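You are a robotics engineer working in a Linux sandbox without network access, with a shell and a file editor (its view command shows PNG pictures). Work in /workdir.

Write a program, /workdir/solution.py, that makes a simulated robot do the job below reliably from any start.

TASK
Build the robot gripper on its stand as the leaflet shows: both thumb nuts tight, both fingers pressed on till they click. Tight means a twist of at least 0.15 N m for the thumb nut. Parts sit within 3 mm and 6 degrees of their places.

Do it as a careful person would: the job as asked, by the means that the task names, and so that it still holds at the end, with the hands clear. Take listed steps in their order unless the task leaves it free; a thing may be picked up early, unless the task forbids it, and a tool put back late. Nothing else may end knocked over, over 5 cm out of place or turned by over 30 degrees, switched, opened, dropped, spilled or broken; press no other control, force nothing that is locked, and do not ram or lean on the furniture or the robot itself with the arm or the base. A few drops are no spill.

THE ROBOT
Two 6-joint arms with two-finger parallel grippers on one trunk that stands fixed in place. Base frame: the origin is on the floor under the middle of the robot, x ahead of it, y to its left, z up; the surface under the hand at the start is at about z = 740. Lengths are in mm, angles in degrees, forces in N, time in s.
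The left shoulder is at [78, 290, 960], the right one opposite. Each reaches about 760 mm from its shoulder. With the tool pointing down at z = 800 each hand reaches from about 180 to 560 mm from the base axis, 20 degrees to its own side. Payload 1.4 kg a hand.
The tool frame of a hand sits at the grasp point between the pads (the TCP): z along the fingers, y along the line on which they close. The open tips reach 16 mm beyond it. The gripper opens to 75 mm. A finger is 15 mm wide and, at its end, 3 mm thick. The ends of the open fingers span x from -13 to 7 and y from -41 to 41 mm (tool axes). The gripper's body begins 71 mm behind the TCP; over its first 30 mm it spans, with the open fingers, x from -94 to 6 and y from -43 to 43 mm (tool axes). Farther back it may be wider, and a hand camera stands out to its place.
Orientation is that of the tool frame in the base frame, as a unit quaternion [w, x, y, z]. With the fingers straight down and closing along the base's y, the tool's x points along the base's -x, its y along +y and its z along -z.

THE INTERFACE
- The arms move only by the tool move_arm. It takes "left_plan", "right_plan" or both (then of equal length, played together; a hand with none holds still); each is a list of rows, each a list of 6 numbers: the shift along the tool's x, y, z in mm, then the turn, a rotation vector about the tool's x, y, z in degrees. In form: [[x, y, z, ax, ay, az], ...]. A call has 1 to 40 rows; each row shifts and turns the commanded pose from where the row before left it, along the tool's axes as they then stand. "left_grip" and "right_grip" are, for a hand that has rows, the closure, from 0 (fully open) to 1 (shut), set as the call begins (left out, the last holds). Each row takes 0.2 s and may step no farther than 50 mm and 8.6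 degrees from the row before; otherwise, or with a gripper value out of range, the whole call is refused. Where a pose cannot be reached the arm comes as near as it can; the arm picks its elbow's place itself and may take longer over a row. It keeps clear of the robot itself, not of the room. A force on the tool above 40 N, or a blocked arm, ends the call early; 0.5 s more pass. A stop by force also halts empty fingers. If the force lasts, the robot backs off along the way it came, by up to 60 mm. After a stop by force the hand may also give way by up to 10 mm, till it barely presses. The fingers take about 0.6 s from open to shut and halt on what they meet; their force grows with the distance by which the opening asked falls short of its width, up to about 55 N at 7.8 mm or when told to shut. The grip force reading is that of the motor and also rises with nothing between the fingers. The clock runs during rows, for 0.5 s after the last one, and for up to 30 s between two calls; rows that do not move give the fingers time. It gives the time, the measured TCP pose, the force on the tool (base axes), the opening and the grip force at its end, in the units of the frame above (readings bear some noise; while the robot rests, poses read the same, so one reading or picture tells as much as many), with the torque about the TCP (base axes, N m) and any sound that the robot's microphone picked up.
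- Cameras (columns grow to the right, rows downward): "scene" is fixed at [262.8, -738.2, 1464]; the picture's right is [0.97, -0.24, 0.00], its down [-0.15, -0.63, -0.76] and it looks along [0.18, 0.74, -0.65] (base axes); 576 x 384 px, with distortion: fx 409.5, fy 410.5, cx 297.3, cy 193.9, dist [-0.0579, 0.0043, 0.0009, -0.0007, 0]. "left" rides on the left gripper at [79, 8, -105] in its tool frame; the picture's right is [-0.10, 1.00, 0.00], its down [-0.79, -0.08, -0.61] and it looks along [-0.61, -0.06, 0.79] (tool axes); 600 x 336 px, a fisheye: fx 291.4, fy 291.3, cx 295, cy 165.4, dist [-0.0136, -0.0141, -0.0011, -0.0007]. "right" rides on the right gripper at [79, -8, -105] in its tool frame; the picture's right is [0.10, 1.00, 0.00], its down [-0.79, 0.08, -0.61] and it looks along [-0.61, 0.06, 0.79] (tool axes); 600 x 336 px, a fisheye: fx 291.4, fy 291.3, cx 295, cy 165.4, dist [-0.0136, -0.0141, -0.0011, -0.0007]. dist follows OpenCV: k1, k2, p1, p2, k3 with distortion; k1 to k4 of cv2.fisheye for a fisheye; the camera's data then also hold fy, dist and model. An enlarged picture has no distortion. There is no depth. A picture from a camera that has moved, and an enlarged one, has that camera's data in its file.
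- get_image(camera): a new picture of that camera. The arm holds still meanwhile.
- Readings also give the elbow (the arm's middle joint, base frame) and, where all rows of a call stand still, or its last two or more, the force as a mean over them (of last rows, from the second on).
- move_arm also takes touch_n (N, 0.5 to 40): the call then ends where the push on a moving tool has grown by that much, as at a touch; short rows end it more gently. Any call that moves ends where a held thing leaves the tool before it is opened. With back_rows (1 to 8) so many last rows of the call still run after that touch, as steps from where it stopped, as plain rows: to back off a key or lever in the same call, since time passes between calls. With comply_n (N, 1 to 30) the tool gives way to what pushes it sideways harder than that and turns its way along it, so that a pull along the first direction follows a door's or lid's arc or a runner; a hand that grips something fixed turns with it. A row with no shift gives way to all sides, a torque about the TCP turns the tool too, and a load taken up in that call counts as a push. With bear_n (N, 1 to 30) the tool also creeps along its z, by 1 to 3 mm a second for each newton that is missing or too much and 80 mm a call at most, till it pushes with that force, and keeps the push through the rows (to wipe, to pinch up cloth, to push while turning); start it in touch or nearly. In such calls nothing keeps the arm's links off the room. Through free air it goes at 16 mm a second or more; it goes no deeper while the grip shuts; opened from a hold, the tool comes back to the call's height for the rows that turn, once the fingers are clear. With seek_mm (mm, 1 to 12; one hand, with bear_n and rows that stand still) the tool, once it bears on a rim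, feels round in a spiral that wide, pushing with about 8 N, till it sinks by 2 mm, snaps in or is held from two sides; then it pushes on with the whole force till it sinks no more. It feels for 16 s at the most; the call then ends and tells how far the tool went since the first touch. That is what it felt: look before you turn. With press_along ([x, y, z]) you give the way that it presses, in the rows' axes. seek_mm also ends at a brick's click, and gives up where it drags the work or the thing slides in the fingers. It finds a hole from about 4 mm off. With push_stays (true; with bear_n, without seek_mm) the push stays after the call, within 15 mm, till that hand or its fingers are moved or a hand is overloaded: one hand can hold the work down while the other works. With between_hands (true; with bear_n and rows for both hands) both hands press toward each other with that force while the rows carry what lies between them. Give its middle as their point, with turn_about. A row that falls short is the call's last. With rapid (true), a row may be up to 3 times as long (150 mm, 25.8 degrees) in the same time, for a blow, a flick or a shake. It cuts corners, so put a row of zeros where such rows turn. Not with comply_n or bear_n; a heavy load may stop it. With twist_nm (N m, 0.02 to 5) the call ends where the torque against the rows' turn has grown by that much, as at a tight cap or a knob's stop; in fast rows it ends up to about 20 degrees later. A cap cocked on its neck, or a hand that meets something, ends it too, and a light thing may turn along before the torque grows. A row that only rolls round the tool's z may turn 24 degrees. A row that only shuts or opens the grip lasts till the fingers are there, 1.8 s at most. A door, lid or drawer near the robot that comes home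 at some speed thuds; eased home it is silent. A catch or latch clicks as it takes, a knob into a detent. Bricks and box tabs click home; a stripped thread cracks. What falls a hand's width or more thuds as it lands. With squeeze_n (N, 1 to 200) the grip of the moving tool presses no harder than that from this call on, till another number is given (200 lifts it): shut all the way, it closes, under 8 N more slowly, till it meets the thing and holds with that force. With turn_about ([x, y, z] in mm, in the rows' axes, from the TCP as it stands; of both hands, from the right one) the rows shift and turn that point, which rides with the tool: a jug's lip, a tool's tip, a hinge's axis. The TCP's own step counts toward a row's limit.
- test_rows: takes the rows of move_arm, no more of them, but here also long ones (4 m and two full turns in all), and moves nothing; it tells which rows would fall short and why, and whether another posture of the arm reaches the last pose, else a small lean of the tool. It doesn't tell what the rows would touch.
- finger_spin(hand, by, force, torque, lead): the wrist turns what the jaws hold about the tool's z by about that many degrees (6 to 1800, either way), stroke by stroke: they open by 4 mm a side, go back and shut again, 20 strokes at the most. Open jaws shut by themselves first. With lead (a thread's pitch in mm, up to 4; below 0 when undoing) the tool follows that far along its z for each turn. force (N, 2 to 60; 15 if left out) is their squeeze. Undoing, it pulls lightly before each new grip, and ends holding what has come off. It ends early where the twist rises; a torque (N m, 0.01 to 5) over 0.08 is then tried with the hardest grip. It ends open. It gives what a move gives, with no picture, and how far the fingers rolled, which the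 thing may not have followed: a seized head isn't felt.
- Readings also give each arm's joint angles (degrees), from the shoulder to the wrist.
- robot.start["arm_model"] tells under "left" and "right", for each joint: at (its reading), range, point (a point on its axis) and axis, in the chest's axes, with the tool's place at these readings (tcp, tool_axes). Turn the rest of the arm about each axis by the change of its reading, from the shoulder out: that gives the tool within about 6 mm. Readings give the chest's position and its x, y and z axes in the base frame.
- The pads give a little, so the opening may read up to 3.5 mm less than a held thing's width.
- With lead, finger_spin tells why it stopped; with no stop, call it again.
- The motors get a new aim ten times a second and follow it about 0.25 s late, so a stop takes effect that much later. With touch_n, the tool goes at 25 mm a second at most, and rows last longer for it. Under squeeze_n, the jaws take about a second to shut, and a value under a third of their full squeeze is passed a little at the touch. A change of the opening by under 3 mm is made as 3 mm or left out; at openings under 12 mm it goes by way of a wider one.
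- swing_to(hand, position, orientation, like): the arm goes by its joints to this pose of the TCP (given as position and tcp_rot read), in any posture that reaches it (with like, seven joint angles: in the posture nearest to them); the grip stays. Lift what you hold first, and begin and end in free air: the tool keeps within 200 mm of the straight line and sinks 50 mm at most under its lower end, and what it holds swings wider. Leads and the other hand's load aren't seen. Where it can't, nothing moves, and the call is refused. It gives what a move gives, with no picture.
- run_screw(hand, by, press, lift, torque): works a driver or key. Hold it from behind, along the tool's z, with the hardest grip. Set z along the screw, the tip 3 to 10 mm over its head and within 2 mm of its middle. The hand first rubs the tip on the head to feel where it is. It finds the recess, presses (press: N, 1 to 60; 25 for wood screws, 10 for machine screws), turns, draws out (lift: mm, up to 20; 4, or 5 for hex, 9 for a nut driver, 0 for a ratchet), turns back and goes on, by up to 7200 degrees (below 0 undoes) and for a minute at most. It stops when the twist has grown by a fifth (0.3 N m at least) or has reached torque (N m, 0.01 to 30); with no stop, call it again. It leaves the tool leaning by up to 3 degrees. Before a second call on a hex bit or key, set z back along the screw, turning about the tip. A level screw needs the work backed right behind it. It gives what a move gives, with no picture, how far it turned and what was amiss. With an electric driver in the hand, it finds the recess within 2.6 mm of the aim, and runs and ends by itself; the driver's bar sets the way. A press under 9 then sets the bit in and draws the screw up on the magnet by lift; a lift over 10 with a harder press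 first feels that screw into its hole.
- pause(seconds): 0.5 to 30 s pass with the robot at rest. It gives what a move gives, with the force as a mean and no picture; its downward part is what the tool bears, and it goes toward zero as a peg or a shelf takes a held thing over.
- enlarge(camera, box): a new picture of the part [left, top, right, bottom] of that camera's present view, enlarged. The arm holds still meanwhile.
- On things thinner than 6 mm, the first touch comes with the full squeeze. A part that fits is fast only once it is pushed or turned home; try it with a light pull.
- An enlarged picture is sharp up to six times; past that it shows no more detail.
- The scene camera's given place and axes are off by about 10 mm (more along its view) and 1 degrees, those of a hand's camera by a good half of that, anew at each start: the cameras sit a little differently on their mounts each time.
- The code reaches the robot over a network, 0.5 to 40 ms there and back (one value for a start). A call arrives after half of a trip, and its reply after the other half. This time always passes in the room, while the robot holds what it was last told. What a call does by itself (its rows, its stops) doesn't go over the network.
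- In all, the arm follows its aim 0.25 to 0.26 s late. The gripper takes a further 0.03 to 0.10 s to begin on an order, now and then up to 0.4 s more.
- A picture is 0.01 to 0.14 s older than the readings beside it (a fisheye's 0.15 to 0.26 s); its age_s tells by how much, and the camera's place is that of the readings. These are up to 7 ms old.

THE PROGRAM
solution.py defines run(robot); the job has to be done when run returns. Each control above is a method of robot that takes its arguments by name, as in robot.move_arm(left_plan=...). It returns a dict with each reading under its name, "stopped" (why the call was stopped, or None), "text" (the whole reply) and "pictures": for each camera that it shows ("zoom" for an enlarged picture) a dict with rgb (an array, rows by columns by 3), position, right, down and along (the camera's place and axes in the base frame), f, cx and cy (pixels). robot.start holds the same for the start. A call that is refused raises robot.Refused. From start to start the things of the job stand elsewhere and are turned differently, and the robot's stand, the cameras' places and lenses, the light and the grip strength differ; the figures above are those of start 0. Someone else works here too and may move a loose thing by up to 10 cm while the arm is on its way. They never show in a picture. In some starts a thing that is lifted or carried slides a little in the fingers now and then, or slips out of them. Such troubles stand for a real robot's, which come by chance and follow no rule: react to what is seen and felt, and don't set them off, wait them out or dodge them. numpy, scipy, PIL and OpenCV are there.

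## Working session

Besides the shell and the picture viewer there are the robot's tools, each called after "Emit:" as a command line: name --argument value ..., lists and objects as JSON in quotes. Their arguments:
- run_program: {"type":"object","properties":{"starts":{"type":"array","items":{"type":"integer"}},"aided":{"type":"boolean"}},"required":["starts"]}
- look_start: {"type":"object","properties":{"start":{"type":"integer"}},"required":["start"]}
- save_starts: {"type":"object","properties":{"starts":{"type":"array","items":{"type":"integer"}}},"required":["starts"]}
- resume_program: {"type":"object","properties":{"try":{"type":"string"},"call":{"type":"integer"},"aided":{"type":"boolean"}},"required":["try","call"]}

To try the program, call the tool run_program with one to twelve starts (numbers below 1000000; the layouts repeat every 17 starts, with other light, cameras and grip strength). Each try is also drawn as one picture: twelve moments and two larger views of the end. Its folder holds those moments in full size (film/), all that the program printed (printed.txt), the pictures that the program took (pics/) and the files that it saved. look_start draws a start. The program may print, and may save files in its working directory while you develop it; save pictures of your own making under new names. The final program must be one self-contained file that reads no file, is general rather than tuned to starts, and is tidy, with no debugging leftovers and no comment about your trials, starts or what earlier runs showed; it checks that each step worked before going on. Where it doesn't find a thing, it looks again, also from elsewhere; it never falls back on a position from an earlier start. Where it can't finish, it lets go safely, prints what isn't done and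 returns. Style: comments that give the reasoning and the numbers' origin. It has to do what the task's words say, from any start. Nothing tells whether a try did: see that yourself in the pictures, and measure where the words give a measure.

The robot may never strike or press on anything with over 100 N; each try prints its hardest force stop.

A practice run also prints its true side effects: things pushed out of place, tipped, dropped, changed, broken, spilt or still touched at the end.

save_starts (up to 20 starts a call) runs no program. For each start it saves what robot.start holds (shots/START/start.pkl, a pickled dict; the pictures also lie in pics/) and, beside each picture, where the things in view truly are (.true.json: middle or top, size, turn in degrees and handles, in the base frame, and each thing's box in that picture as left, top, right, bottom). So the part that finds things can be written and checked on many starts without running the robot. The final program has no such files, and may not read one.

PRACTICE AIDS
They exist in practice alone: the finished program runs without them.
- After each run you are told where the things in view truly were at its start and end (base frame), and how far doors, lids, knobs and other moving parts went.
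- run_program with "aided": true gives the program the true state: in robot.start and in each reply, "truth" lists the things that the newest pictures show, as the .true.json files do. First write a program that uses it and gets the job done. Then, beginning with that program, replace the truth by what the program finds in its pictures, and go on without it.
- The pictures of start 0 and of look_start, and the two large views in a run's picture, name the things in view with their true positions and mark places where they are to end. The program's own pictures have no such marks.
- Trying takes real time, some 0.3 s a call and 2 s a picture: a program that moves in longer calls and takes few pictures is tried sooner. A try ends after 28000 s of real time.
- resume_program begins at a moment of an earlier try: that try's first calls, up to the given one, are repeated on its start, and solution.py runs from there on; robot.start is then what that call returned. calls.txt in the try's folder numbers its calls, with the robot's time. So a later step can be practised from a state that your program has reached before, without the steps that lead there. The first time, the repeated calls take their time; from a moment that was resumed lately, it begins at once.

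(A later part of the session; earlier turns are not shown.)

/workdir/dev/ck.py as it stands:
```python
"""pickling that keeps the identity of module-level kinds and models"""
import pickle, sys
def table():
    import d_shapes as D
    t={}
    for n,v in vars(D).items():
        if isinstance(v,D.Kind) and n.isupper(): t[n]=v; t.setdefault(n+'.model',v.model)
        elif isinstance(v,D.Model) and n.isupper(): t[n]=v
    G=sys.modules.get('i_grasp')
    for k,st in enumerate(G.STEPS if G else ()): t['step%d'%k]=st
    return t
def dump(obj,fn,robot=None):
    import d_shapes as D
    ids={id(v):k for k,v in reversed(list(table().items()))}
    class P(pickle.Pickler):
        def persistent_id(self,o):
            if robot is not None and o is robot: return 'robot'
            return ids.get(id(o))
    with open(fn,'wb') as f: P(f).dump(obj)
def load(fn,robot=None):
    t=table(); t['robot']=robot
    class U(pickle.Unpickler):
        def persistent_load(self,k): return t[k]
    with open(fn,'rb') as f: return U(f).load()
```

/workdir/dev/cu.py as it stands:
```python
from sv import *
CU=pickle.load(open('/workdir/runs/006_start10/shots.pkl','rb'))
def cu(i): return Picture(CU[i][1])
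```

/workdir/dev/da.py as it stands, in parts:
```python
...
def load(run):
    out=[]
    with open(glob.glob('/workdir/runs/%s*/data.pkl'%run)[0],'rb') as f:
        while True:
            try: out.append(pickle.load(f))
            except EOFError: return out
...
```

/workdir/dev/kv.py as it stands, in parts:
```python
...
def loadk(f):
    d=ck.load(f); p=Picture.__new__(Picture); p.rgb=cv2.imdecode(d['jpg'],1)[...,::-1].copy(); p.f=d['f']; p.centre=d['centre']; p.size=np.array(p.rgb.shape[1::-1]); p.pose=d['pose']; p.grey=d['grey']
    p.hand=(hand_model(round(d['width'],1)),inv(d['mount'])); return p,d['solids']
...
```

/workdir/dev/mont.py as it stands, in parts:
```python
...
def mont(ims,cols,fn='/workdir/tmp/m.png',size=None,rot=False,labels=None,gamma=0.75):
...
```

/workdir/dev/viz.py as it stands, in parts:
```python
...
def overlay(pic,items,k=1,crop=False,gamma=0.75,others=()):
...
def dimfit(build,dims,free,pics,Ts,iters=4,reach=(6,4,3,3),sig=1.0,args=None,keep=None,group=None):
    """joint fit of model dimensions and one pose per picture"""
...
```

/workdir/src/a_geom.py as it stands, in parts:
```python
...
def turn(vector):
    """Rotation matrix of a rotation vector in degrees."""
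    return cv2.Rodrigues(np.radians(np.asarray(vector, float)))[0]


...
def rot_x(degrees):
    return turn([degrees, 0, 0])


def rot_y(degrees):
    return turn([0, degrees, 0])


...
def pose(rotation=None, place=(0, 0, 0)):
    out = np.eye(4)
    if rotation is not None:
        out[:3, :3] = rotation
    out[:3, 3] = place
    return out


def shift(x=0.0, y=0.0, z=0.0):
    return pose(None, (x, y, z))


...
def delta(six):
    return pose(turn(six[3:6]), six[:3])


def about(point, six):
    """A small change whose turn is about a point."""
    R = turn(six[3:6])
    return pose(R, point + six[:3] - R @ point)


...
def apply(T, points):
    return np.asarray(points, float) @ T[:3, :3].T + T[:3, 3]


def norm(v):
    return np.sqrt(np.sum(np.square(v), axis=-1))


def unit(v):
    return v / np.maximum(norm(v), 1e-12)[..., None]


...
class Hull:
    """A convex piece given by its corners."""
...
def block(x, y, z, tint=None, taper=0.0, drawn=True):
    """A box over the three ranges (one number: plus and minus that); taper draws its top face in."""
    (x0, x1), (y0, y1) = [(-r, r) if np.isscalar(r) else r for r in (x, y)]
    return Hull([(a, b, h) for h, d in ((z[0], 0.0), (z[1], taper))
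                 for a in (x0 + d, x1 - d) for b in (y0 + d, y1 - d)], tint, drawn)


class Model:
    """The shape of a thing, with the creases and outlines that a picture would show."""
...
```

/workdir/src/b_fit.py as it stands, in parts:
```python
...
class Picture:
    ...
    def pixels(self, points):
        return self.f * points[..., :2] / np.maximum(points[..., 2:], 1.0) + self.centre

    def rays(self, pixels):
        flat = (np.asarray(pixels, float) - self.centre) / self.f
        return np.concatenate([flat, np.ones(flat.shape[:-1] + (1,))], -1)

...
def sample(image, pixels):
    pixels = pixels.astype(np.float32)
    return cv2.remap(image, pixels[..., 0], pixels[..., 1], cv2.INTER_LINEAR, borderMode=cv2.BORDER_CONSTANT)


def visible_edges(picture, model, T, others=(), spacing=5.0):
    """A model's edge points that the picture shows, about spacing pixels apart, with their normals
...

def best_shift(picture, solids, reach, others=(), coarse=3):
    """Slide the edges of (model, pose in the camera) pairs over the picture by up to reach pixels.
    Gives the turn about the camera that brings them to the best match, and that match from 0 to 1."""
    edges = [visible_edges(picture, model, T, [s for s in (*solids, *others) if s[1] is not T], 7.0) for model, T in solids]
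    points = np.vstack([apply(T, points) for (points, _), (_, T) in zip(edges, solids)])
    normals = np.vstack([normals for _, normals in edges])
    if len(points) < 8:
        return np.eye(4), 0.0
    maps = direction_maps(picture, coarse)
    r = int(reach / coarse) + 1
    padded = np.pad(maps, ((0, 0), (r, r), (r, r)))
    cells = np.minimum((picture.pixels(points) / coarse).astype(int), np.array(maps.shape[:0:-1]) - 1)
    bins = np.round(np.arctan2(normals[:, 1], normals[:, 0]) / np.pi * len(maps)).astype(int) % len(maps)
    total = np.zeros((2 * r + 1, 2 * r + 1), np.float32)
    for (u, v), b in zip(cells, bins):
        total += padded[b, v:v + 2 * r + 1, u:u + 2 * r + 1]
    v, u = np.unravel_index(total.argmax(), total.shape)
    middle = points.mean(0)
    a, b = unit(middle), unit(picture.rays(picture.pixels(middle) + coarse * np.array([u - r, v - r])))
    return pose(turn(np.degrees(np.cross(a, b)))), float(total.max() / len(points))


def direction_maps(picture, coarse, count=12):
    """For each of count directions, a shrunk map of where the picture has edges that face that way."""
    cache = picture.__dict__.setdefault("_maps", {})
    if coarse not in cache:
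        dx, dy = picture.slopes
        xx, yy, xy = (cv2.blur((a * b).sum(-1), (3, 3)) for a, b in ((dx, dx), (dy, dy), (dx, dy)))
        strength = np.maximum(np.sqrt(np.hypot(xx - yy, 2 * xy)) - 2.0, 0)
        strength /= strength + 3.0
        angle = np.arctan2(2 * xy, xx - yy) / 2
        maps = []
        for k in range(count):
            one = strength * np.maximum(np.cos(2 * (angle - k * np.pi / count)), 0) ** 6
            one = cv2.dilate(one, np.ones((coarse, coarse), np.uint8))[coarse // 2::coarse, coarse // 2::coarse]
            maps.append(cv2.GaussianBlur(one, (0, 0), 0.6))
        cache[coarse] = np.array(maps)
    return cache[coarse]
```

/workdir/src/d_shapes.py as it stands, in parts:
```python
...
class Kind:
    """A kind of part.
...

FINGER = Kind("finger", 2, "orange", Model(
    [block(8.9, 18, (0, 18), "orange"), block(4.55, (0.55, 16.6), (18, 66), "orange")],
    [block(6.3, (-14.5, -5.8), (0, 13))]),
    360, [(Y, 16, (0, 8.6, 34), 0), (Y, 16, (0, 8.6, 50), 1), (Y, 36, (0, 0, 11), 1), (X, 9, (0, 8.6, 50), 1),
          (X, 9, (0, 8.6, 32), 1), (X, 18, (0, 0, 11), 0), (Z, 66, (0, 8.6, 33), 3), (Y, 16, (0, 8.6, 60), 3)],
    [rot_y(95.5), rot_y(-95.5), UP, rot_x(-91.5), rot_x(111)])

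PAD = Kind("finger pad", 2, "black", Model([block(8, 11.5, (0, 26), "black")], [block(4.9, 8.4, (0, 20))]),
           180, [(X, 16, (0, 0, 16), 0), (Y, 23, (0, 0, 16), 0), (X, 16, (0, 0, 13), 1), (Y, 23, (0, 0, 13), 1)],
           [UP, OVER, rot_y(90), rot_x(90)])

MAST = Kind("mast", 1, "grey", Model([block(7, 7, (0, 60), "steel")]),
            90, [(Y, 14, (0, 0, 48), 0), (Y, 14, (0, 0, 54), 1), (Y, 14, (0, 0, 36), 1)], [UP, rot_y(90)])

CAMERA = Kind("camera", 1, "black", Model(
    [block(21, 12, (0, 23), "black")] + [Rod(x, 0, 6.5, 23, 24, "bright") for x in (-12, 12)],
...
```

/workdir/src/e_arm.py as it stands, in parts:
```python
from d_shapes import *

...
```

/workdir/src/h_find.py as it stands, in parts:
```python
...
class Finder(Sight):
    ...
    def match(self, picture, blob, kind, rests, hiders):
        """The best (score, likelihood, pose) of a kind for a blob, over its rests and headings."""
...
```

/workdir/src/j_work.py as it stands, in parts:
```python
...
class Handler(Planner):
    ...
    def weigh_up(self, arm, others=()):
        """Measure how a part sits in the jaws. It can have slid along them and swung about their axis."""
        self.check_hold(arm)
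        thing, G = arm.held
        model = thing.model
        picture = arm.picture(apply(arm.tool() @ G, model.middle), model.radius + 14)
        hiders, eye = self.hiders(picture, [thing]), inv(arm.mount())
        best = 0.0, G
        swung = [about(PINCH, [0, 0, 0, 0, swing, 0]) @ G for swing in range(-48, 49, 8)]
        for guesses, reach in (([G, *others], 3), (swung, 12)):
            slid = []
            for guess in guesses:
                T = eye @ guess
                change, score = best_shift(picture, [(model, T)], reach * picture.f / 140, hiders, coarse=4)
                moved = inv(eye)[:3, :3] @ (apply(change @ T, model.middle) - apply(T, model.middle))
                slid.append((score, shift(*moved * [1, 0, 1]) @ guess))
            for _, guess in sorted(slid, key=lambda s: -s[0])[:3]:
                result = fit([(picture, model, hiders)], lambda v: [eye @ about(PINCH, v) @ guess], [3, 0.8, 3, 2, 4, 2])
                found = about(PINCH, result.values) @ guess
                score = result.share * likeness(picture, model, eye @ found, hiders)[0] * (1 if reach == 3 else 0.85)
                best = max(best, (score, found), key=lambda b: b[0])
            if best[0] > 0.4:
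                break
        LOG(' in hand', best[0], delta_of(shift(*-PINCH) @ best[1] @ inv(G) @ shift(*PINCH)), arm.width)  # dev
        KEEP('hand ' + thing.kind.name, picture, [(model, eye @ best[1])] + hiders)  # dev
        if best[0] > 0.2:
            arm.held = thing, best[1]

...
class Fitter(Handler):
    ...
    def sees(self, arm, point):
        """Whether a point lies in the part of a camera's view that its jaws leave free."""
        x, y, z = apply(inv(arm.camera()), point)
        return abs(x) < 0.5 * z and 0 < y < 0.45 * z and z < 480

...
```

View /workdir/tmp/m.png

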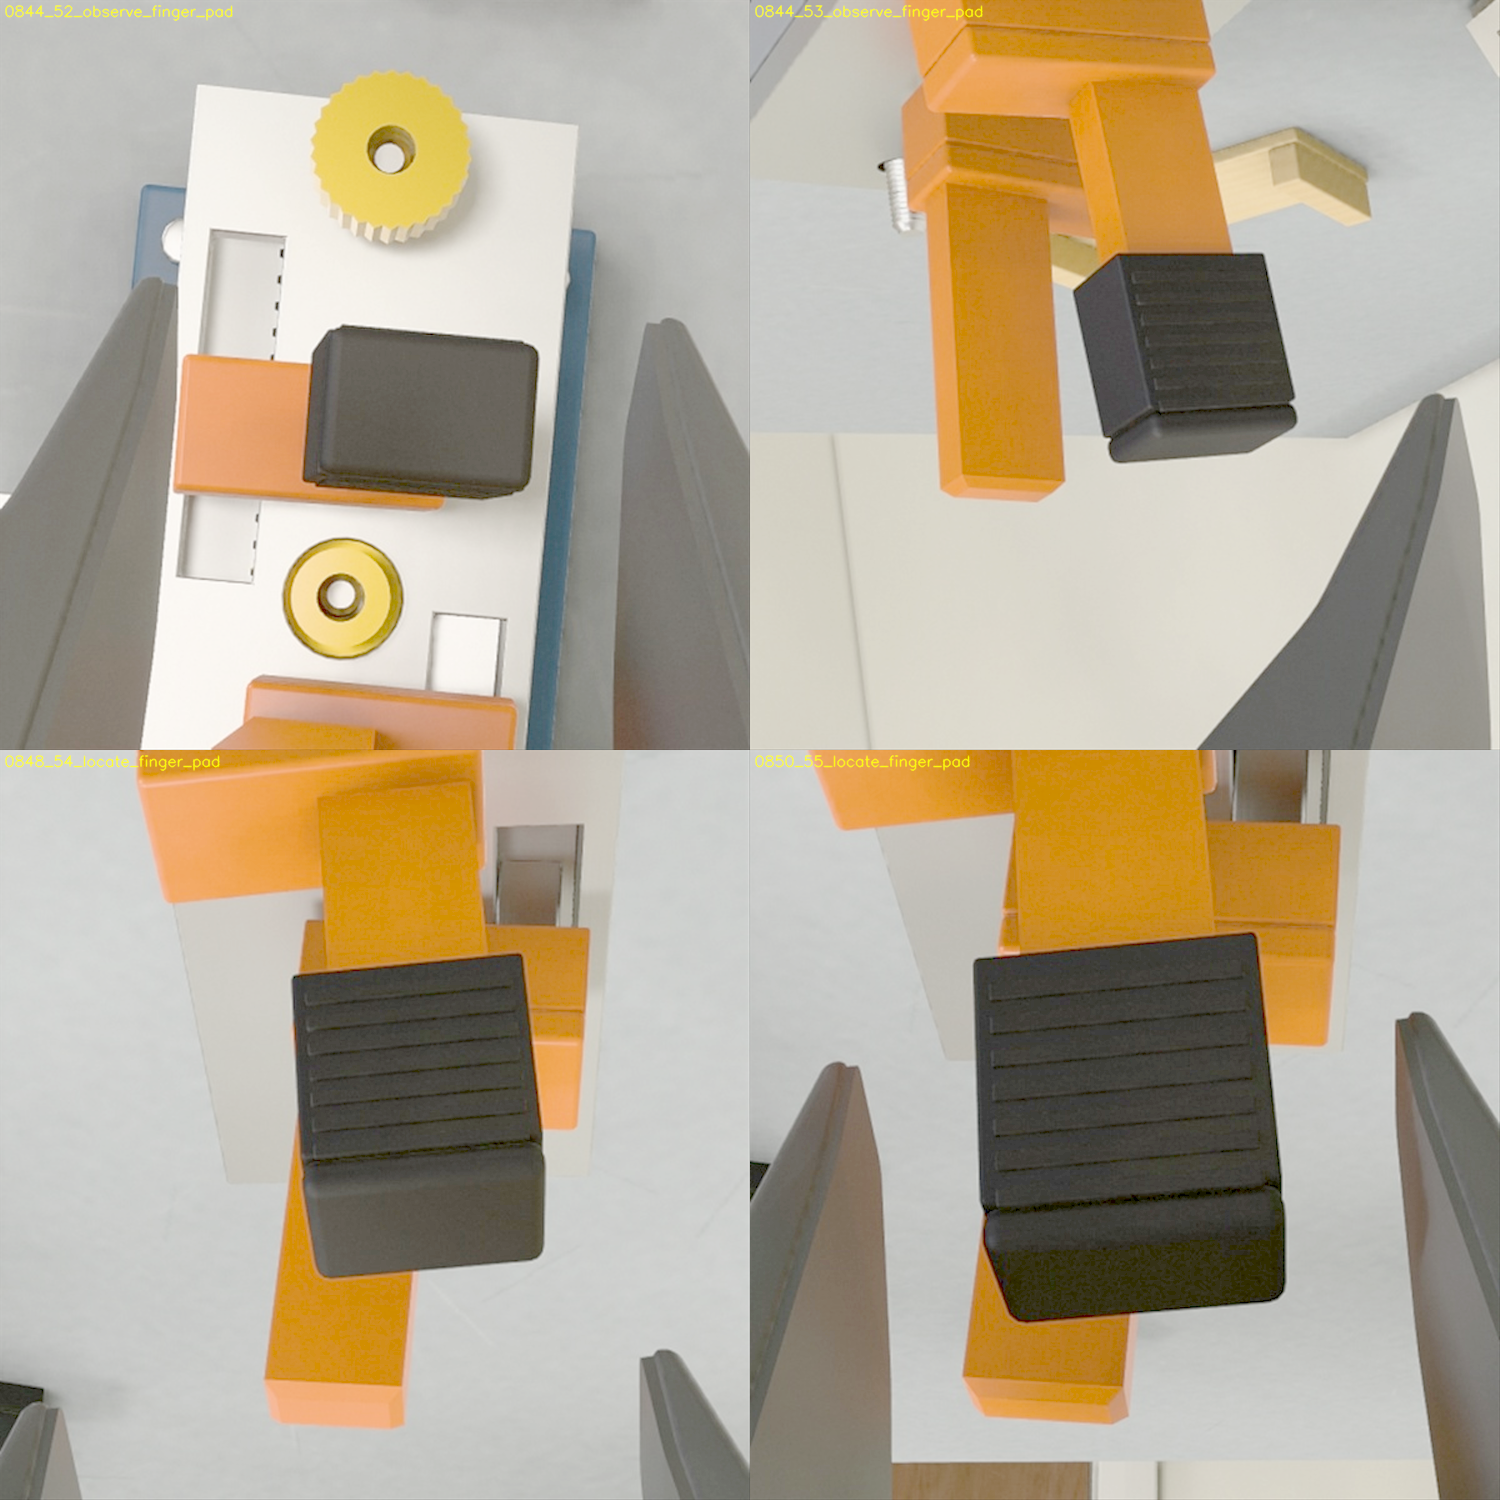

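```bash
cd /workdir; python - <<'E'
import json,glob
t=json.load(open(glob.glob('shots/0/pics/*scene*.true.json')[0])) if glob.glob('shots/0/pics/*scene*.true.json') else None
print(glob.glob('shots/0/*'),glob.glob('shots/0/pics/*'))
seen=set()
for f in glob.glob('shots/*/pics/*.true.json')+glob.glob('shots/*/*.true.json'):
    d=json.load(open(f))
    L=d if isinstance(d,list) else d.get('things',d)
    for x in L:
        if isinstance(x,dict) and x['name'] not in seen: seen.add(x['name']); print(x['name'],x.get('size'),x.get('centre'))
E
ls runs/039_start25/k | sed -n 1,70p | tr '\n' ' '; cat dev/rackfit.py
```

```text
['shots/0/start.pkl', 'shots/0/pics'] ['shots/0/pics/000_scene.png', 'shots/0/pics/000_left.json', 'shots/0/pics/000_left.png', 'shots/0/pics/000_scene.json', 'shots/0/pics/000_scene.true.json', 'shots/0/pics/000_right.true.json', 'shots/0/pics/000_right.png', 'shots/0/pics/000_left.true.json', 'shots/0/pics/000_right.json']
gear motor [30.0, 30.0, 58.0] [369.0, -59.0, 769.0]
driver board [8.0, 34.0, 36.0] [584.0, 126.0, 764.0]
capacitor [16.0, 16.0, 30.0] [434.0, 42.0, 755.0]
gripper shell [144.0, 56.0, 46.0] [603.0, 268.0, 763.0]
guide deck [144.0, 56.0, 17.0] [407.0, 335.0, 748.0]
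brass pinion [22.0, 22.0, 20.0] [323.0, -3.0, 750.0]
slotted cover [144.0, 56.0, 6.0] [574.0, -423.0, 761.0]
toothed rack [82.0, 12.0, 34.0] [276.0, 412.0, 757.0]
finger pad [16.0, 23.0, 26.0] [358.0, -349.0, 753.0]
camera mast [14.0, 14.0, 60.0] [582.0, 75.0, 776.0]
wrist camera [42.0, 24.0, 24.0] [336.0, 154.0, 752.0]
thumb nut [22.0, 22.0, 18.0] [542.0, -313.0, 749.0]
gripper finger [18.0, 36.0, 66.0] [304.0, -142.0, 748.0]
0698_1_locate_finger.pkl 0700_2_locate_finger.pkl 0703_3_hand_finger.pkl 0705_4_hand_finger.pkl 0713_5_locate_finger.pkl 0715_6_locate_finger.pkl 0718_7_hand_finger.pkl 0724_8_hand_finger.pkl 0725_9_observe_finger.pkl 0729_10_observe_finger.pkl 0729_11_observe_finger.pkl 0735_12_observe_finger.pkl 0735_13_observe_finger.pkl 0741_14_observe_finger.pkl 0741_15_observe_finger.pkl 0746_16_observe_finger.pkl 0746_17_observe_finger.pkl 0751_18_observe_finger.pkl 0751_19_observe_finger.pkl 0755_20_locate_finger.pkl 0757_21_locate_finger.pkl 0759_22_locate_finger.pkl 0762_23_hand_finger.pkl 0768_24_hand_finger.pkl 0769_25_observe_finger.pkl 0773_26_observe_finger.pkl 0773_27_observe_finger.pkl 0778_28_observe_finger.pkl 0778_29_observe_finger.pkl 0782_30_observe_finger.pkl 0782_31_observe_finger.pkl 0787_32_observe_finger.pkl 0787_33_observe_finger.pkl 0792_34_observe_finger.pkl 0792_35_observe_finger.pkl 0795_36_locate_finger_pad.pkl 0800_37_locate_finger_pad.pkl 0802_38_locate_finger_pad.pkl 0805_39_hand_finger_pad.pkl 0810_40_hand_finger_pad.pkl 0811_41_observe_finger_pad.pkl 0815_42_observe_finger_pad.pkl 0815_43_observe_finger_pad.pkl 0824_44_observe_finger_pad.pkl 0824_45_observe_finger_pad.pkl 0829_46_observe_finger_pad.pkl 0829_47_observe_finger_pad.pkl 0834_48_observe_finger_pad.pkl 0834_49_observe_finger_pad.pkl 0839_50_observe_finger_pad.pkl 0839_51_observe_finger_pad.pkl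 0844_52_observe_finger_pad.pkl 0844_53_observe_finger_pad.pkl 0848_54_locate_finger_pad.pkl 0850_55_locate_finger_pad.pkl 0853_56_hand_finger_pad.pkl 0858_57_hand_finger_pad.pkl 0859_58_observe_finger_pad.pkl 0863_59_observe_finger_pad.pkl 0863_60_observe_finger_pad.pkl 0870_61_observe_finger_pad.pkl 0870_62_observe_finger_pad.pkl 0873_63_observe_finger_pad.pkl 0873_64_observe_finger_pad.pkl 0876_65_observe_finger_pad.pkl 0876_66_observe_finger_pad.pkl 0879_67_observe_finger_pad.pkl 0879_68_observe_finger_pad.pkl 0887_69_observe_finger_pad.pkl 0887_70_observe_finger_pad.pkl from cu import *
from pm import acquire
from types import SimpleNamespace as NS
def build(d):
    g=NS(**d)
    teeth=[Hull([(g.t0+k*g.tp+s*w,y,z) for y,w in ((g.y1-0.3,g.w0),(g.y2,g.w1)) for s in (-1,1) for z in (0,g.h)],'steel') for k in range(-9,11)] if d['teeth'] else []
    return Model([block(g.a,(g.y0,g.y1),(0,g.h),'steel'),block((g.p0,g.p1),(g.py0,g.py1),(g.h,g.z1),'steel'),block((g.q0,g.q1),(g.qy0,g.qy1),(g.z1,g.z2),'steel'),Hull([(x,y,z) for z,c,e in ((g.z2,0,0),(34,g.c,g.cx)) for x in (g.q0+e,g.q1-e) for y in (g.qy0+c,g.qy1-c)],'steel')]+teeth)
d=dict(a=41,y0=-6,y1=3.7,y2=6.4,h=10,p0=-13,p1=2,py0=-4.5,py1=3.5,z1=22,q0=-12,q1=0,qy0=-4.5,qy1=3.3,z2=32.8,c=1.2,cx=0.3,t0=0,tp=3.927,w0=1.4,w1=0.5,teeth=0)
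ids=(20,24,25); pics=[cu(i) for i in ids]; Ts=[]
for i,p in zip(ids,pics):
    t=CU[i][0]; Ts.append(acquire(p,build({**d,'y1':6.3}),[pose(rot_z(t['yaw']+a),t['centre'][:2]+[740]) for a in (-4,0,4)]))

d['y1']=3.7
keep=lambda P:(P[:,1]<3)|(P[:,2]>11)|(np.abs(P[:,0])>40.9)
d,Ts=dimfit(build,d,['h','p0','p1','py0','py1','z1','q0','q1','qy0','qy1'],pics,Ts,iters=7,reach=(24,14,8,5,4,3),keep=keep)

d.update(teeth=1,t0=-35+9*3.92,tp=3.92,y0=-6.25,y1=3.65,y2=6.35,w0=1.5,w1=.5,q0=-11.7,q1=0.4,z1=22,qy0=-4.6,qy1=3.1,py0=-4.6,py1=3.1,z2=32.8,c=1.2,cx=0.05)
Ts=[T@shift(0,.25,0) for T in Ts]
d,Ts=dimfit(build,d,['y1','y2','h','p0','p1','py0','py1','z1','q0','q1','qy0','qy1','t0','tp'],pics,Ts,iters=4,reach=(4,3),sig=.4)
ims=[overlay(p,[(build(d),T@shift(0,0,0))],crop=1500,gamma=1)[::-1,::-1] for p,T in zip(pics,Ts)]
ims=[ims[0][350:990,400:1040],ims[1][200:840,400:1040],ims[2][100:740,400:1040]]
cv2.imwrite('tmp/m.png',np.hstack(ims)[...,::-1])
```

```bash
cd /workdir; cat > dev/padfit.py <<'E'
from kv import *
from types import SimpleNamespace as NS
R='/workdir/runs/039_start25/k/'
def L(n): return loadk(glob.glob(R+'*_%d_*'%n)[0])
def padpieces(g,T=np.eye(4)):
    ring=lambda d,z:[(a*(g.cx-d),b*(g.cy-d),z) for a in(-1,1) for b in(-1,1)]
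    P=[block(g.hx,g.hy,(0,g.z1),'black'),Hull(ring(0,g.z1)+ring(0,g.z2)+ring(g.ins,g.z3),'black')]
    return [Hull(apply(T,p.corners),'black') for p in P]
def fing(g): return [block(8.9,18,(0,18),'orange'),block(4.55,(0.55,16.6),(18,g.f1),'orange'),block(4.55,(0.55,16.6),(g.f1,g.f2),'orange',taper=g.ft)]
d=dict(hx=7.8,hy=11.3,z1=23,cx=7.6,cy=11.1,z2=24.7,z3=26,ins=1.3,f1=64.5,f2=66,ft=1.2)
import sys
# the bare finger, from two-camera pictures
pics,Ts=[],[]
for n in (53,54,55,43,45,35,34,31):
    p,s=L(n)
    for m,T in s:
        if m is FINGER.model: pics.append((n,p,T))
ims=[]
use=[]
for n,p,T in pics:
    m=Model(fing(NS(**d)))
    ch,sc=best_shift(p,[(m,T)],60,[p.hand]); T=ch@T
    r=fit([(p,m,[p.hand])],lambda v:[T@delta(v)],[4,4,4,3,3,3]); T=T@delta(r.values)
    print(n,sc,r.share,r.counts)
    if r.share>.62: use.append((p,T))
d,Ts=dimfit(lambda d:Model(fing(NS(**d))),d,['f1','f2','ft'],[u[0] for u in use],[u[1] for u in use],iters=5,reach=(8,6,4,3))
mont([overlay(p,[(Model(fing(NS(**d))),T)],crop=480,gamma=.7) for (p,_),T in zip(use,Ts)][:6],3)
E
python dev/padfit.py
```

```text
53 0.3066950738430023 0.6672568592100033 [398]
53 0.4279729723930359 0.4524608635618972 [378]
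54 0.3109574019908905 0.5566909160402443 [481]
54 0.3951184153556824 0.37995236808188004 [478]
55 0.29549431800842285 0.28083092679686433 [464]
55 0.19265051186084747 0.29542466798354955 [380]
43 0.5123142600059509 0.7104299216645734 [343]
43 0.6042299866676331 0.74771387565916 [250]
45 0.47943583130836487 0.6557448580229269 [382]
45 0.533261239528656 0.7731092163688418 [297]
35 0.5843695998191833 0.7648547789086396 [281]
35 0.5993374586105347 0.7461433935462957 [296]
34 0.6424887776374817 0.7634076056972041 [342]
34 0.5195805430412292 0.5587851085418117 [281]
31 0.3100740909576416 0.3505677815149062 [276]
31 0.5485641956329346 0.6633425747648721 [296]
f1=66.04(0.12) f2=67.46(0.11) ft=1.57(0.07)
```

View /workdir/tmp/m.png

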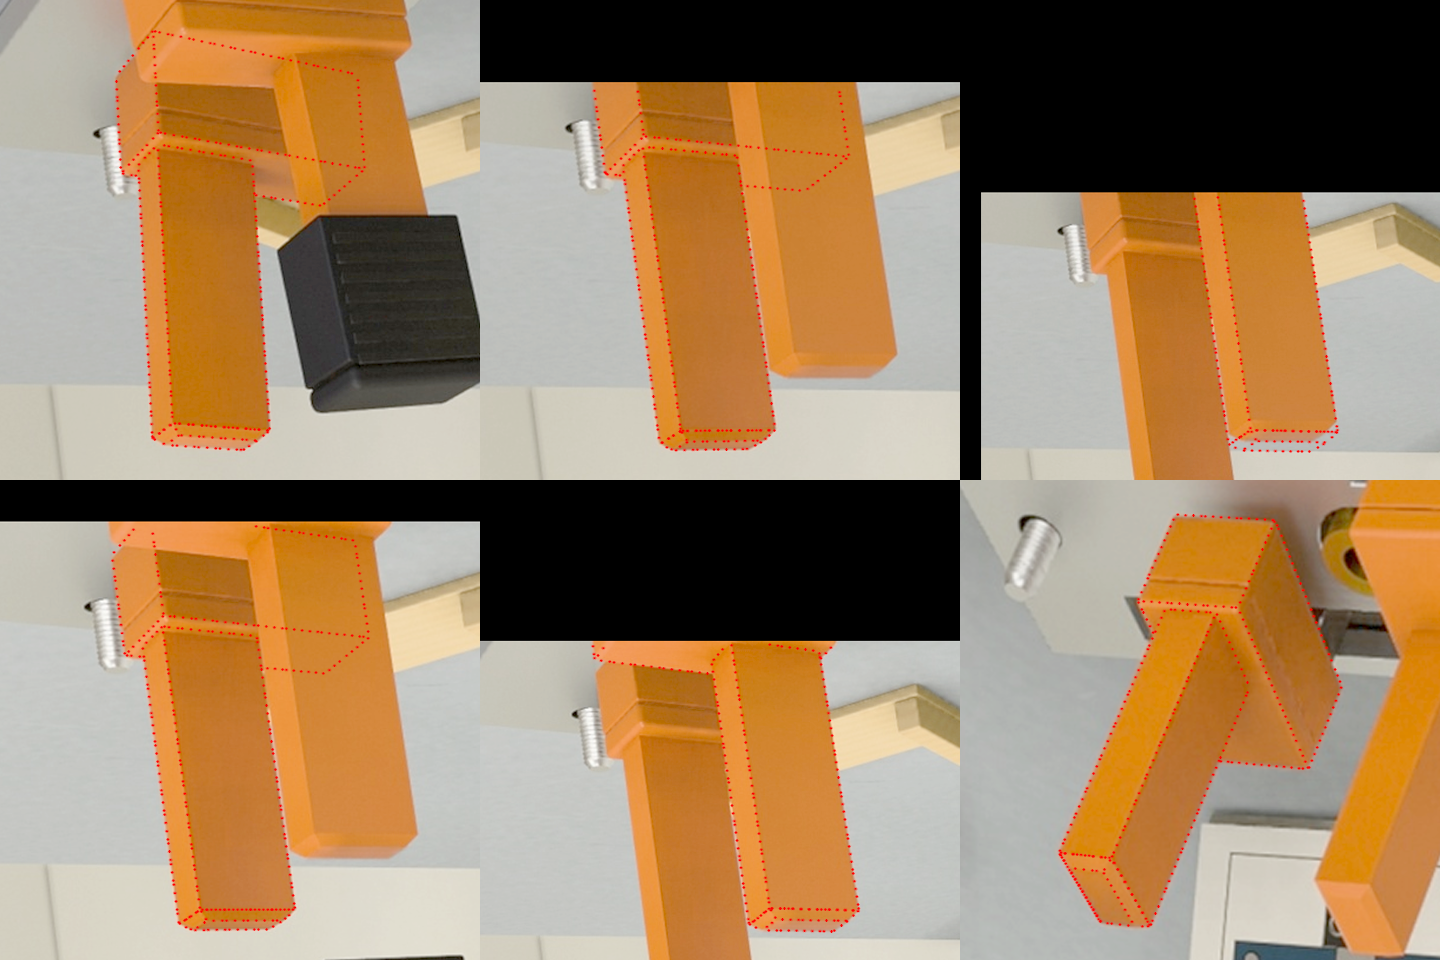

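```bash
cd /workdir; cat > dev/padfit.py <<'E'
from kv import *
from types import SimpleNamespace as NS
R='/workdir/runs/039_start25/k/'
def L(n): return loadk(glob.glob(R+'????_%d_*'%n)[0])
def fing(g): return [block(g.bx,g.by,(0,g.zb),'orange'),block(g.fx,(g.y0,g.y1),(g.zb,g.f1),'orange'),block(g.fx,(g.y0,g.y1),(g.f1,g.f2),'orange',taper=g.ft)]
d=dict(bx=8.9,by=18,zb=17.5,fx=4.5,y0=.55,y1=16.6,f1=64.5,f2=66,ft=1.5)
import sys
pics=[]
for n in (1,2,3,4,5,6,7,8,9,10,11,12,13,18,19,20,21,22,23,24,25,26,27,28,29,34,35):
    p,s=L(n); pics.append((n,p,s[0][1],s[1:]))
use=[]
for n,p,T,o in pics:
    m=Model(fing(NS(**d)))
    r=fit([(p,m,o)],lambda v:[T@delta(v)],[4,4,4,3,3,3]); T=T@delta(r.values)
    print(n,round(r.share,2),r.counts,end='; ')
    if r.share>.62 and r.counts[0]>220: use.append((p,T))
print(len(use))
d,Ts=dimfit(lambda d:Model(fing(NS(**d))),d,['bx','by','zb','fx','y0','y1','f1','ft'],[u[0] for u in use],[u[1] for u in use],iters=5,reach=(8,6,4,3))
mont([overlay(p,[(Model(fing(NS(**d))),T)],crop=480,gamma=.7) for (p,_),T in zip(use,Ts)][::2][:9],3)
E
python dev/padfit.py
```

```text
1 0.88 [345]; 2 0.78 [344]; 3 0.77 [275]; 4 0.92 [279]; 5 0.9 [306]; 6 0.91 [335]; 7 0.85 [279]; 8 0.76 [247]; 9 0.83 [188]; 10 0.79 [244]; 11 0.8 [288]; 12 0.81 [238]; 13 0.81 [280]; 18 0.93 [322]; 19 0.81 [368]; 20 0.87 [328]; 21 0.81 [365]; 22 0.81 [364]; 23 0.74 [340]; 24 0.65 [344]; 25 0.7 [290]; 26 0.7 [303]; 27 0.69 [134]; 28 0.7 [285]; 29 0.76 [134]; 34 0.81 [343]; 35 0.82 [278]; 24
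bx=8.93(0.03) by=17.82(0.02) zb=17.31(0.02) fx=4.46(0.02) y0=0.46(0.03) y1=16.44(0.04) f1=64.51(0.03) ft=1.45(0.03)
```

View /workdir/tmp/m.png

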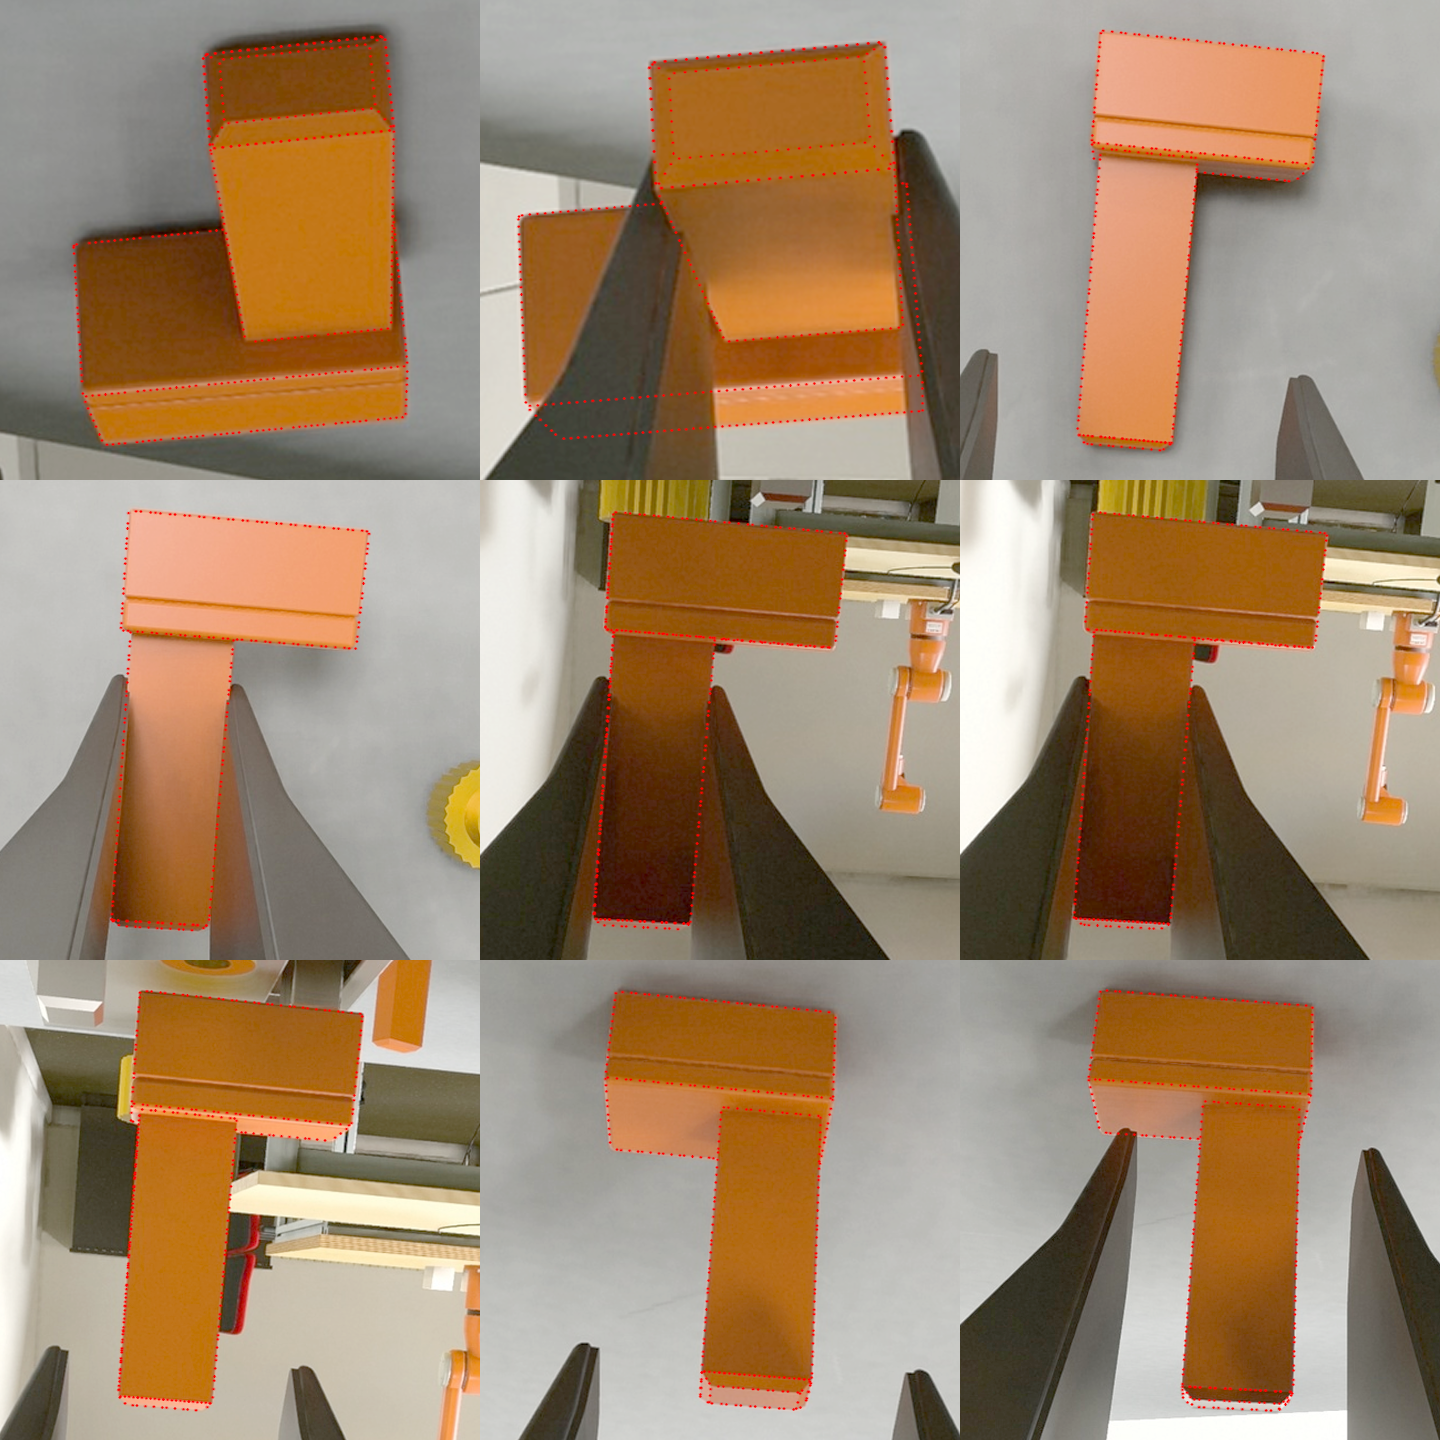

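```bash
cd /workdir; cat > dev/padfit.py <<'E'
from kv import *
from types import SimpleNamespace as NS
R='/workdir/runs/039_start25/k/'
def L(n): return loadk(glob.glob(R+'????_%d_*'%n)[0])
def pad(g):
    ring=lambda d,z:[(a*(g.cx-d),b*(g.cy-d),z) for a in(-1,1) for b in(-1,1)]
    return [block(g.hx,g.hy,(0,g.z1),'black'),Hull(ring(g.ins,g.z1)+ring(0,g.z2)+ring(0,g.z2+.01)+ring(g.ins,g.z3),'black')]
def pad(g):
    return [block(g.hx,g.hy,(0,g.z1),'black'),block(g.cx,g.cy,(g.z1,g.z3),'black')]
d=dict(hx=7.8,hy=11.3,z1=23,cx=7.4,cy=10.9,z3=25.6)
pics=[]
for n in (37,38,39,40,43,45,47,53,54,55,56,57,60,62,64,123,124,125,126,127,129,130,131,133,137):
    p,s=L(n); pics.append((n,p,s[0][1],[x for x in s[1:] if x[0] is not FINGER.model]))
use=[]
for n,p,T,o in pics:
    m=Model(pad(NS(**d)))
    ch,sc=best_shift(p,[(m,T)],40,o); T=ch@T
    r=fit([(p,m,o)],lambda v:[T@delta(v)],[6,6,6,3,3,3]); T=T@delta(r.values)
    print(n,round(r.share,2),r.counts,end='; ')
    if r.share>.55 and r.counts[0]>110: use.append((p,T))
print(len(use))
d,Ts=dimfit(lambda d:Model(pad(NS(**d))),d,['hx','hy','z1','cx','cy'],[u[0] for u in use],[u[1] for u in use],iters=5,reach=(8,6,4,3))
mont([overlay(p,[(Model(pad(NS(**d))),T)],crop=370,gamma=.45) for (p,_),T in zip(use,Ts)][:16],4)
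E
python dev/padfit.py
```

```text
37 0.81 [257]; 38 0.71 [283]; 39 0.72 [247]; 40 0.75 [246]; 43 0.39 [217]; 45 0.29 [243]; 47 0.44 [245]; 53 0.82 [241]; 54 0.65 [284]; 55 0.67 [270]; 56 0.59 [257]; 57 0.6 [258]; 60 0.69 [35]; 62 0.62 [42]; 64 0.65 [41]; 123 0.77 [209]; 124 0.57 [219]; 125 0.59 [219]; 126 0.59 [219]; 127 0.56 [194]; 129 0.87 [235]; 130 0.89 [166]; 131 0.89 [167]; 133 0.83 [143]; 137 0.62 [163]; 19
hx=7.64(0.08) hy=11.31(0.02) z1=22.76(0.05) cx=7.53(0.03) cy=11.22(0.03)
```

View /workdir/tmp/m.png

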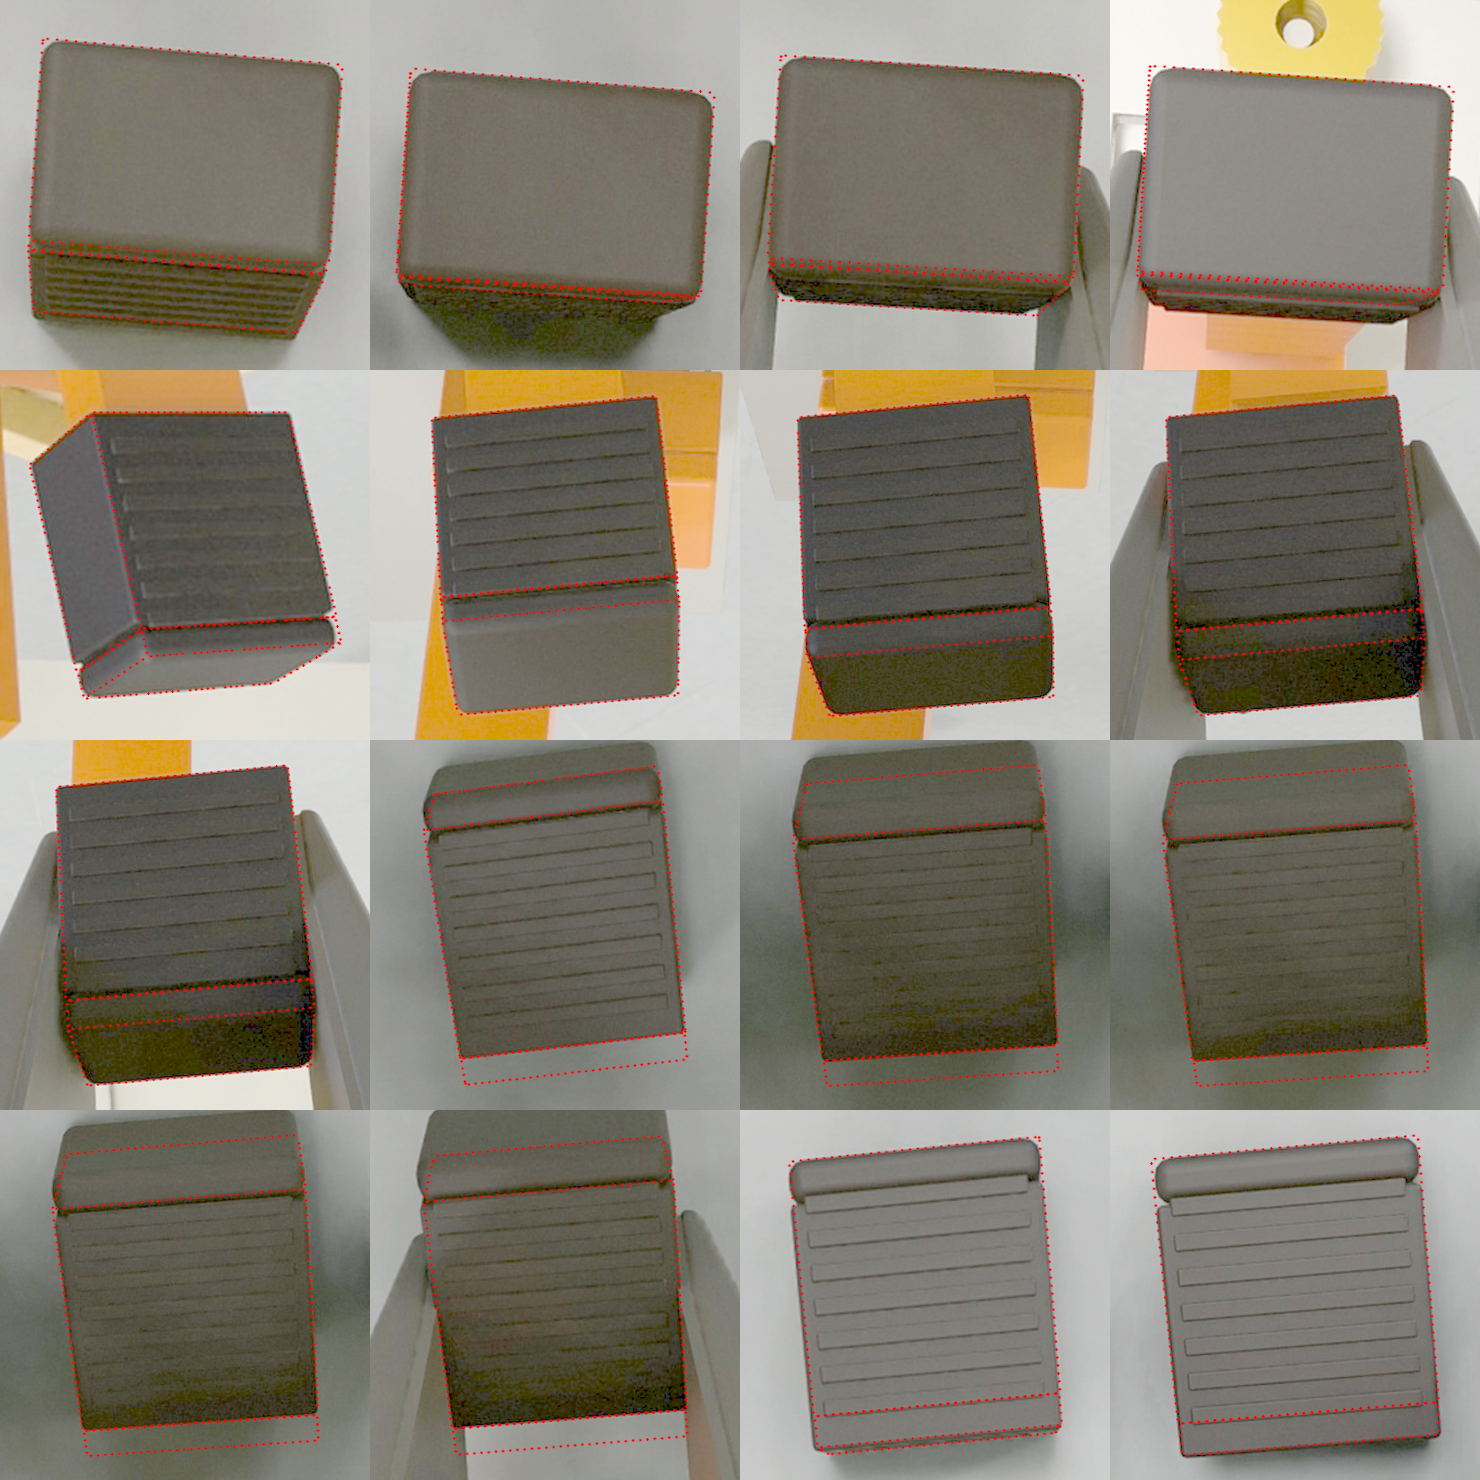

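```bash
cd /workdir; python - <<'E'
import re
def sub(fn,a,b,n=1):
    s=open(fn).read(); assert s.count(a)>=1,(fn,a); assert n!=1 or s.count(a)==1,(fn,a,s.count(a)); open(fn,'w').write(s.replace(a,b))
open('dev/ed.py','w').write('''def sub(fn,a,b,n=1):
    fn='/workdir/src/'+fn+'.py'; s=open(fn).read(); assert s.count(a)>=1,(fn,a); assert n!=1 or s.count(a)==1,(fn,a,s.count(a)); open(fn,'w').write(s.replace(a,b))
def between(fn,a,b,new):
    """replace from the start of a up to (not including) b"""
    fn='/workdir/src/'+fn+'.py'; s=open(fn).read(); assert s.count(a)==1,(fn,a,s.count(a)); i=s.index(a); j=s.index(b,i+1) if b else len(s); open(fn,'w').write(s[:i]+new+s[j:])
''')
E
git -C /workdir status >/dev/null 2>&1 || (cd /workdir/src && git init -q . 2>/dev/null && echo init)
cd /workdir/src && git add -A >/dev/null 2>&1 && git -c user.name=a -c user.email=a@b commit -qm snap && echo committed
cd /workdir/dev; python - <<'E'
from ed import *
between('d_shapes','FINGER = Kind(','MAST = Kind(','''FINGER = Kind("finger", 2, "orange", Model(
    [block(8.93, 17.85, (0, 17.3), "orange"), block(4.46, (0.47, 16.45), (17.3, 64.5), "orange"),
     block(4.46, (0.47, 16.45), (64.5, 66), "orange", taper=1.45)],
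    [block(6.3, (-14.5, -5.8), (0, 13))]),
    360, [(Y, 16, (0, 8.5, 34), 0), (Y, 16, (0, 8.5, 50), 1), (Y, 36, (0, 0, 11), 1), (X, 9, (0, 8.5, 50), 1),
          (X, 9, (0, 8.5, 32), 1), (X, 18, (0, 0, 11), 0), (Z, 66, (0, 8.5, 33), 3), (Y, 16, (0, 8.5, 60), 3)],
    [rot_y(95.3), rot_y(-95.3), UP, rot_x(-91.7), rot_x(111)])

PAD = Kind("finger pad", 2, "black", Model(
    [block(7.7, 11.35, (0, 22.8), "black"), block(6.9, 10.5, (22.8, 23.4), "black", drawn=False),
     block(7.55, 11.2, (23.4, 25.6), "black")], [block(5.1, 8.6, (0, 22.8))]),
    180, [(X, 16, (0, 0, 16), 0), (Y, 23, (0, 0, 16), 0), (X, 16, (0, 0, 13), 1), (Y, 23, (0, 0, 13), 1)],
    [UP, OVER, rot_y(90), rot_x(90)])

''')
between('b_fit','def best_shift(','def direction_maps(','''def shift_scores(picture, solids, reach, others, coarse):
    """Slide the edges of (model, pose in the camera) pairs over the picture, by up to reach pixels in
    steps of coarse. Gives the edge points, and a map of how many of them meet an edge at each shift."""
    edges = [visible_edges(picture, model, T, [s for s in (*solids, *others) if s[1] is not T], 7.0) for model, T in solids]
    points = np.vstack([apply(T, points) for (points, _), (_, T) in zip(edges, solids)])
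    normals = np.vstack([normals for _, normals in edges])
    maps = direction_maps(picture, coarse)
    r = int(reach / coarse) + 1
    padded = np.pad(maps, ((0, 0), (r, r), (r, r)))
    cells = np.minimum((picture.pixels(points) / coarse).astype(int), np.array(maps.shape[:0:-1]) - 1)
    bins = np.round(np.arctan2(normals[:, 1], normals[:, 0]) / np.pi * len(maps)).astype(int) % len(maps)
    total = np.zeros((2 * r + 1, 2 * r + 1), np.float32)
    for (u, v), b in zip(cells, bins):
        total += padded[b, v:v + 2 * r + 1, u:u + 2 * r + 1]
    return points, total


def best_shift(picture, solids, reach, others=(), coarse=3):
    """The turn about the camera that brings some solids to their best match, and that match from 0 to 1."""
    points, total = shift_scores(picture, solids, reach, others, coarse)
    if len(points) < 8:
        return np.eye(4), 0.0
    cell = np.array(np.unravel_index(total.argmax(), total.shape)[::-1]) - len(total) // 2
    middle = points.mean(0)
    a, b = unit(middle), unit(picture.rays(picture.pixels(middle) + coarse * cell))
    return pose(turn(np.degrees(np.cross(a, b)))), float(total.max() / len(points))


def best_place(views, solids, reach, coarse=4):
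    """The shift in space, up to reach mm each way, at which some solids (base frame) match best in all
    views, and that match. views: (picture, what may hide the solids in it) each."""
    steps = np.linspace(-reach, reach, 37)
    grid = np.stack(np.meshgrid(steps, steps, steps), -1).reshape(len(steps), -1, 3)
    score = -0.03 * norm(grid) / reach
    for picture, others in views:
        back = inv(picture.pose)
        far = norm(apply(back, solids[0][1][:3, 3]))
        points, total = shift_scores(picture, [(m, back @ W) for m, W in solids], 1.5 * reach * picture.f / far, others, coarse)
        if len(points):
            cells = (picture.pixels(points.mean(0) + grid @ picture.pose[:3, :3]) - picture.pixels(points.mean(0))) / coarse
            score += sample(total, cells + len(total) // 2) / (len(points) + 30) / len(views)
    return grid.reshape(-1, 3)[score.argmax()], float(score.max())


''')
sub('j_work','abs(x) < 0.5 * z and 0 < y < 0.45 * z and z < 480','abs(x) < 0.5 * z and -0.45 * z < y < 0.03 * z and z < 480')
sub('j_work','''[eye @ about(PINCH, v) @ guess], [3, 0.8, 3, 2, 4, 2])''','''[eye @ about(PINCH, v) @ guess], [reach / 3, 0.8, reach / 3, 2, 4, 2])''')
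E
```

```text
(no output)
```

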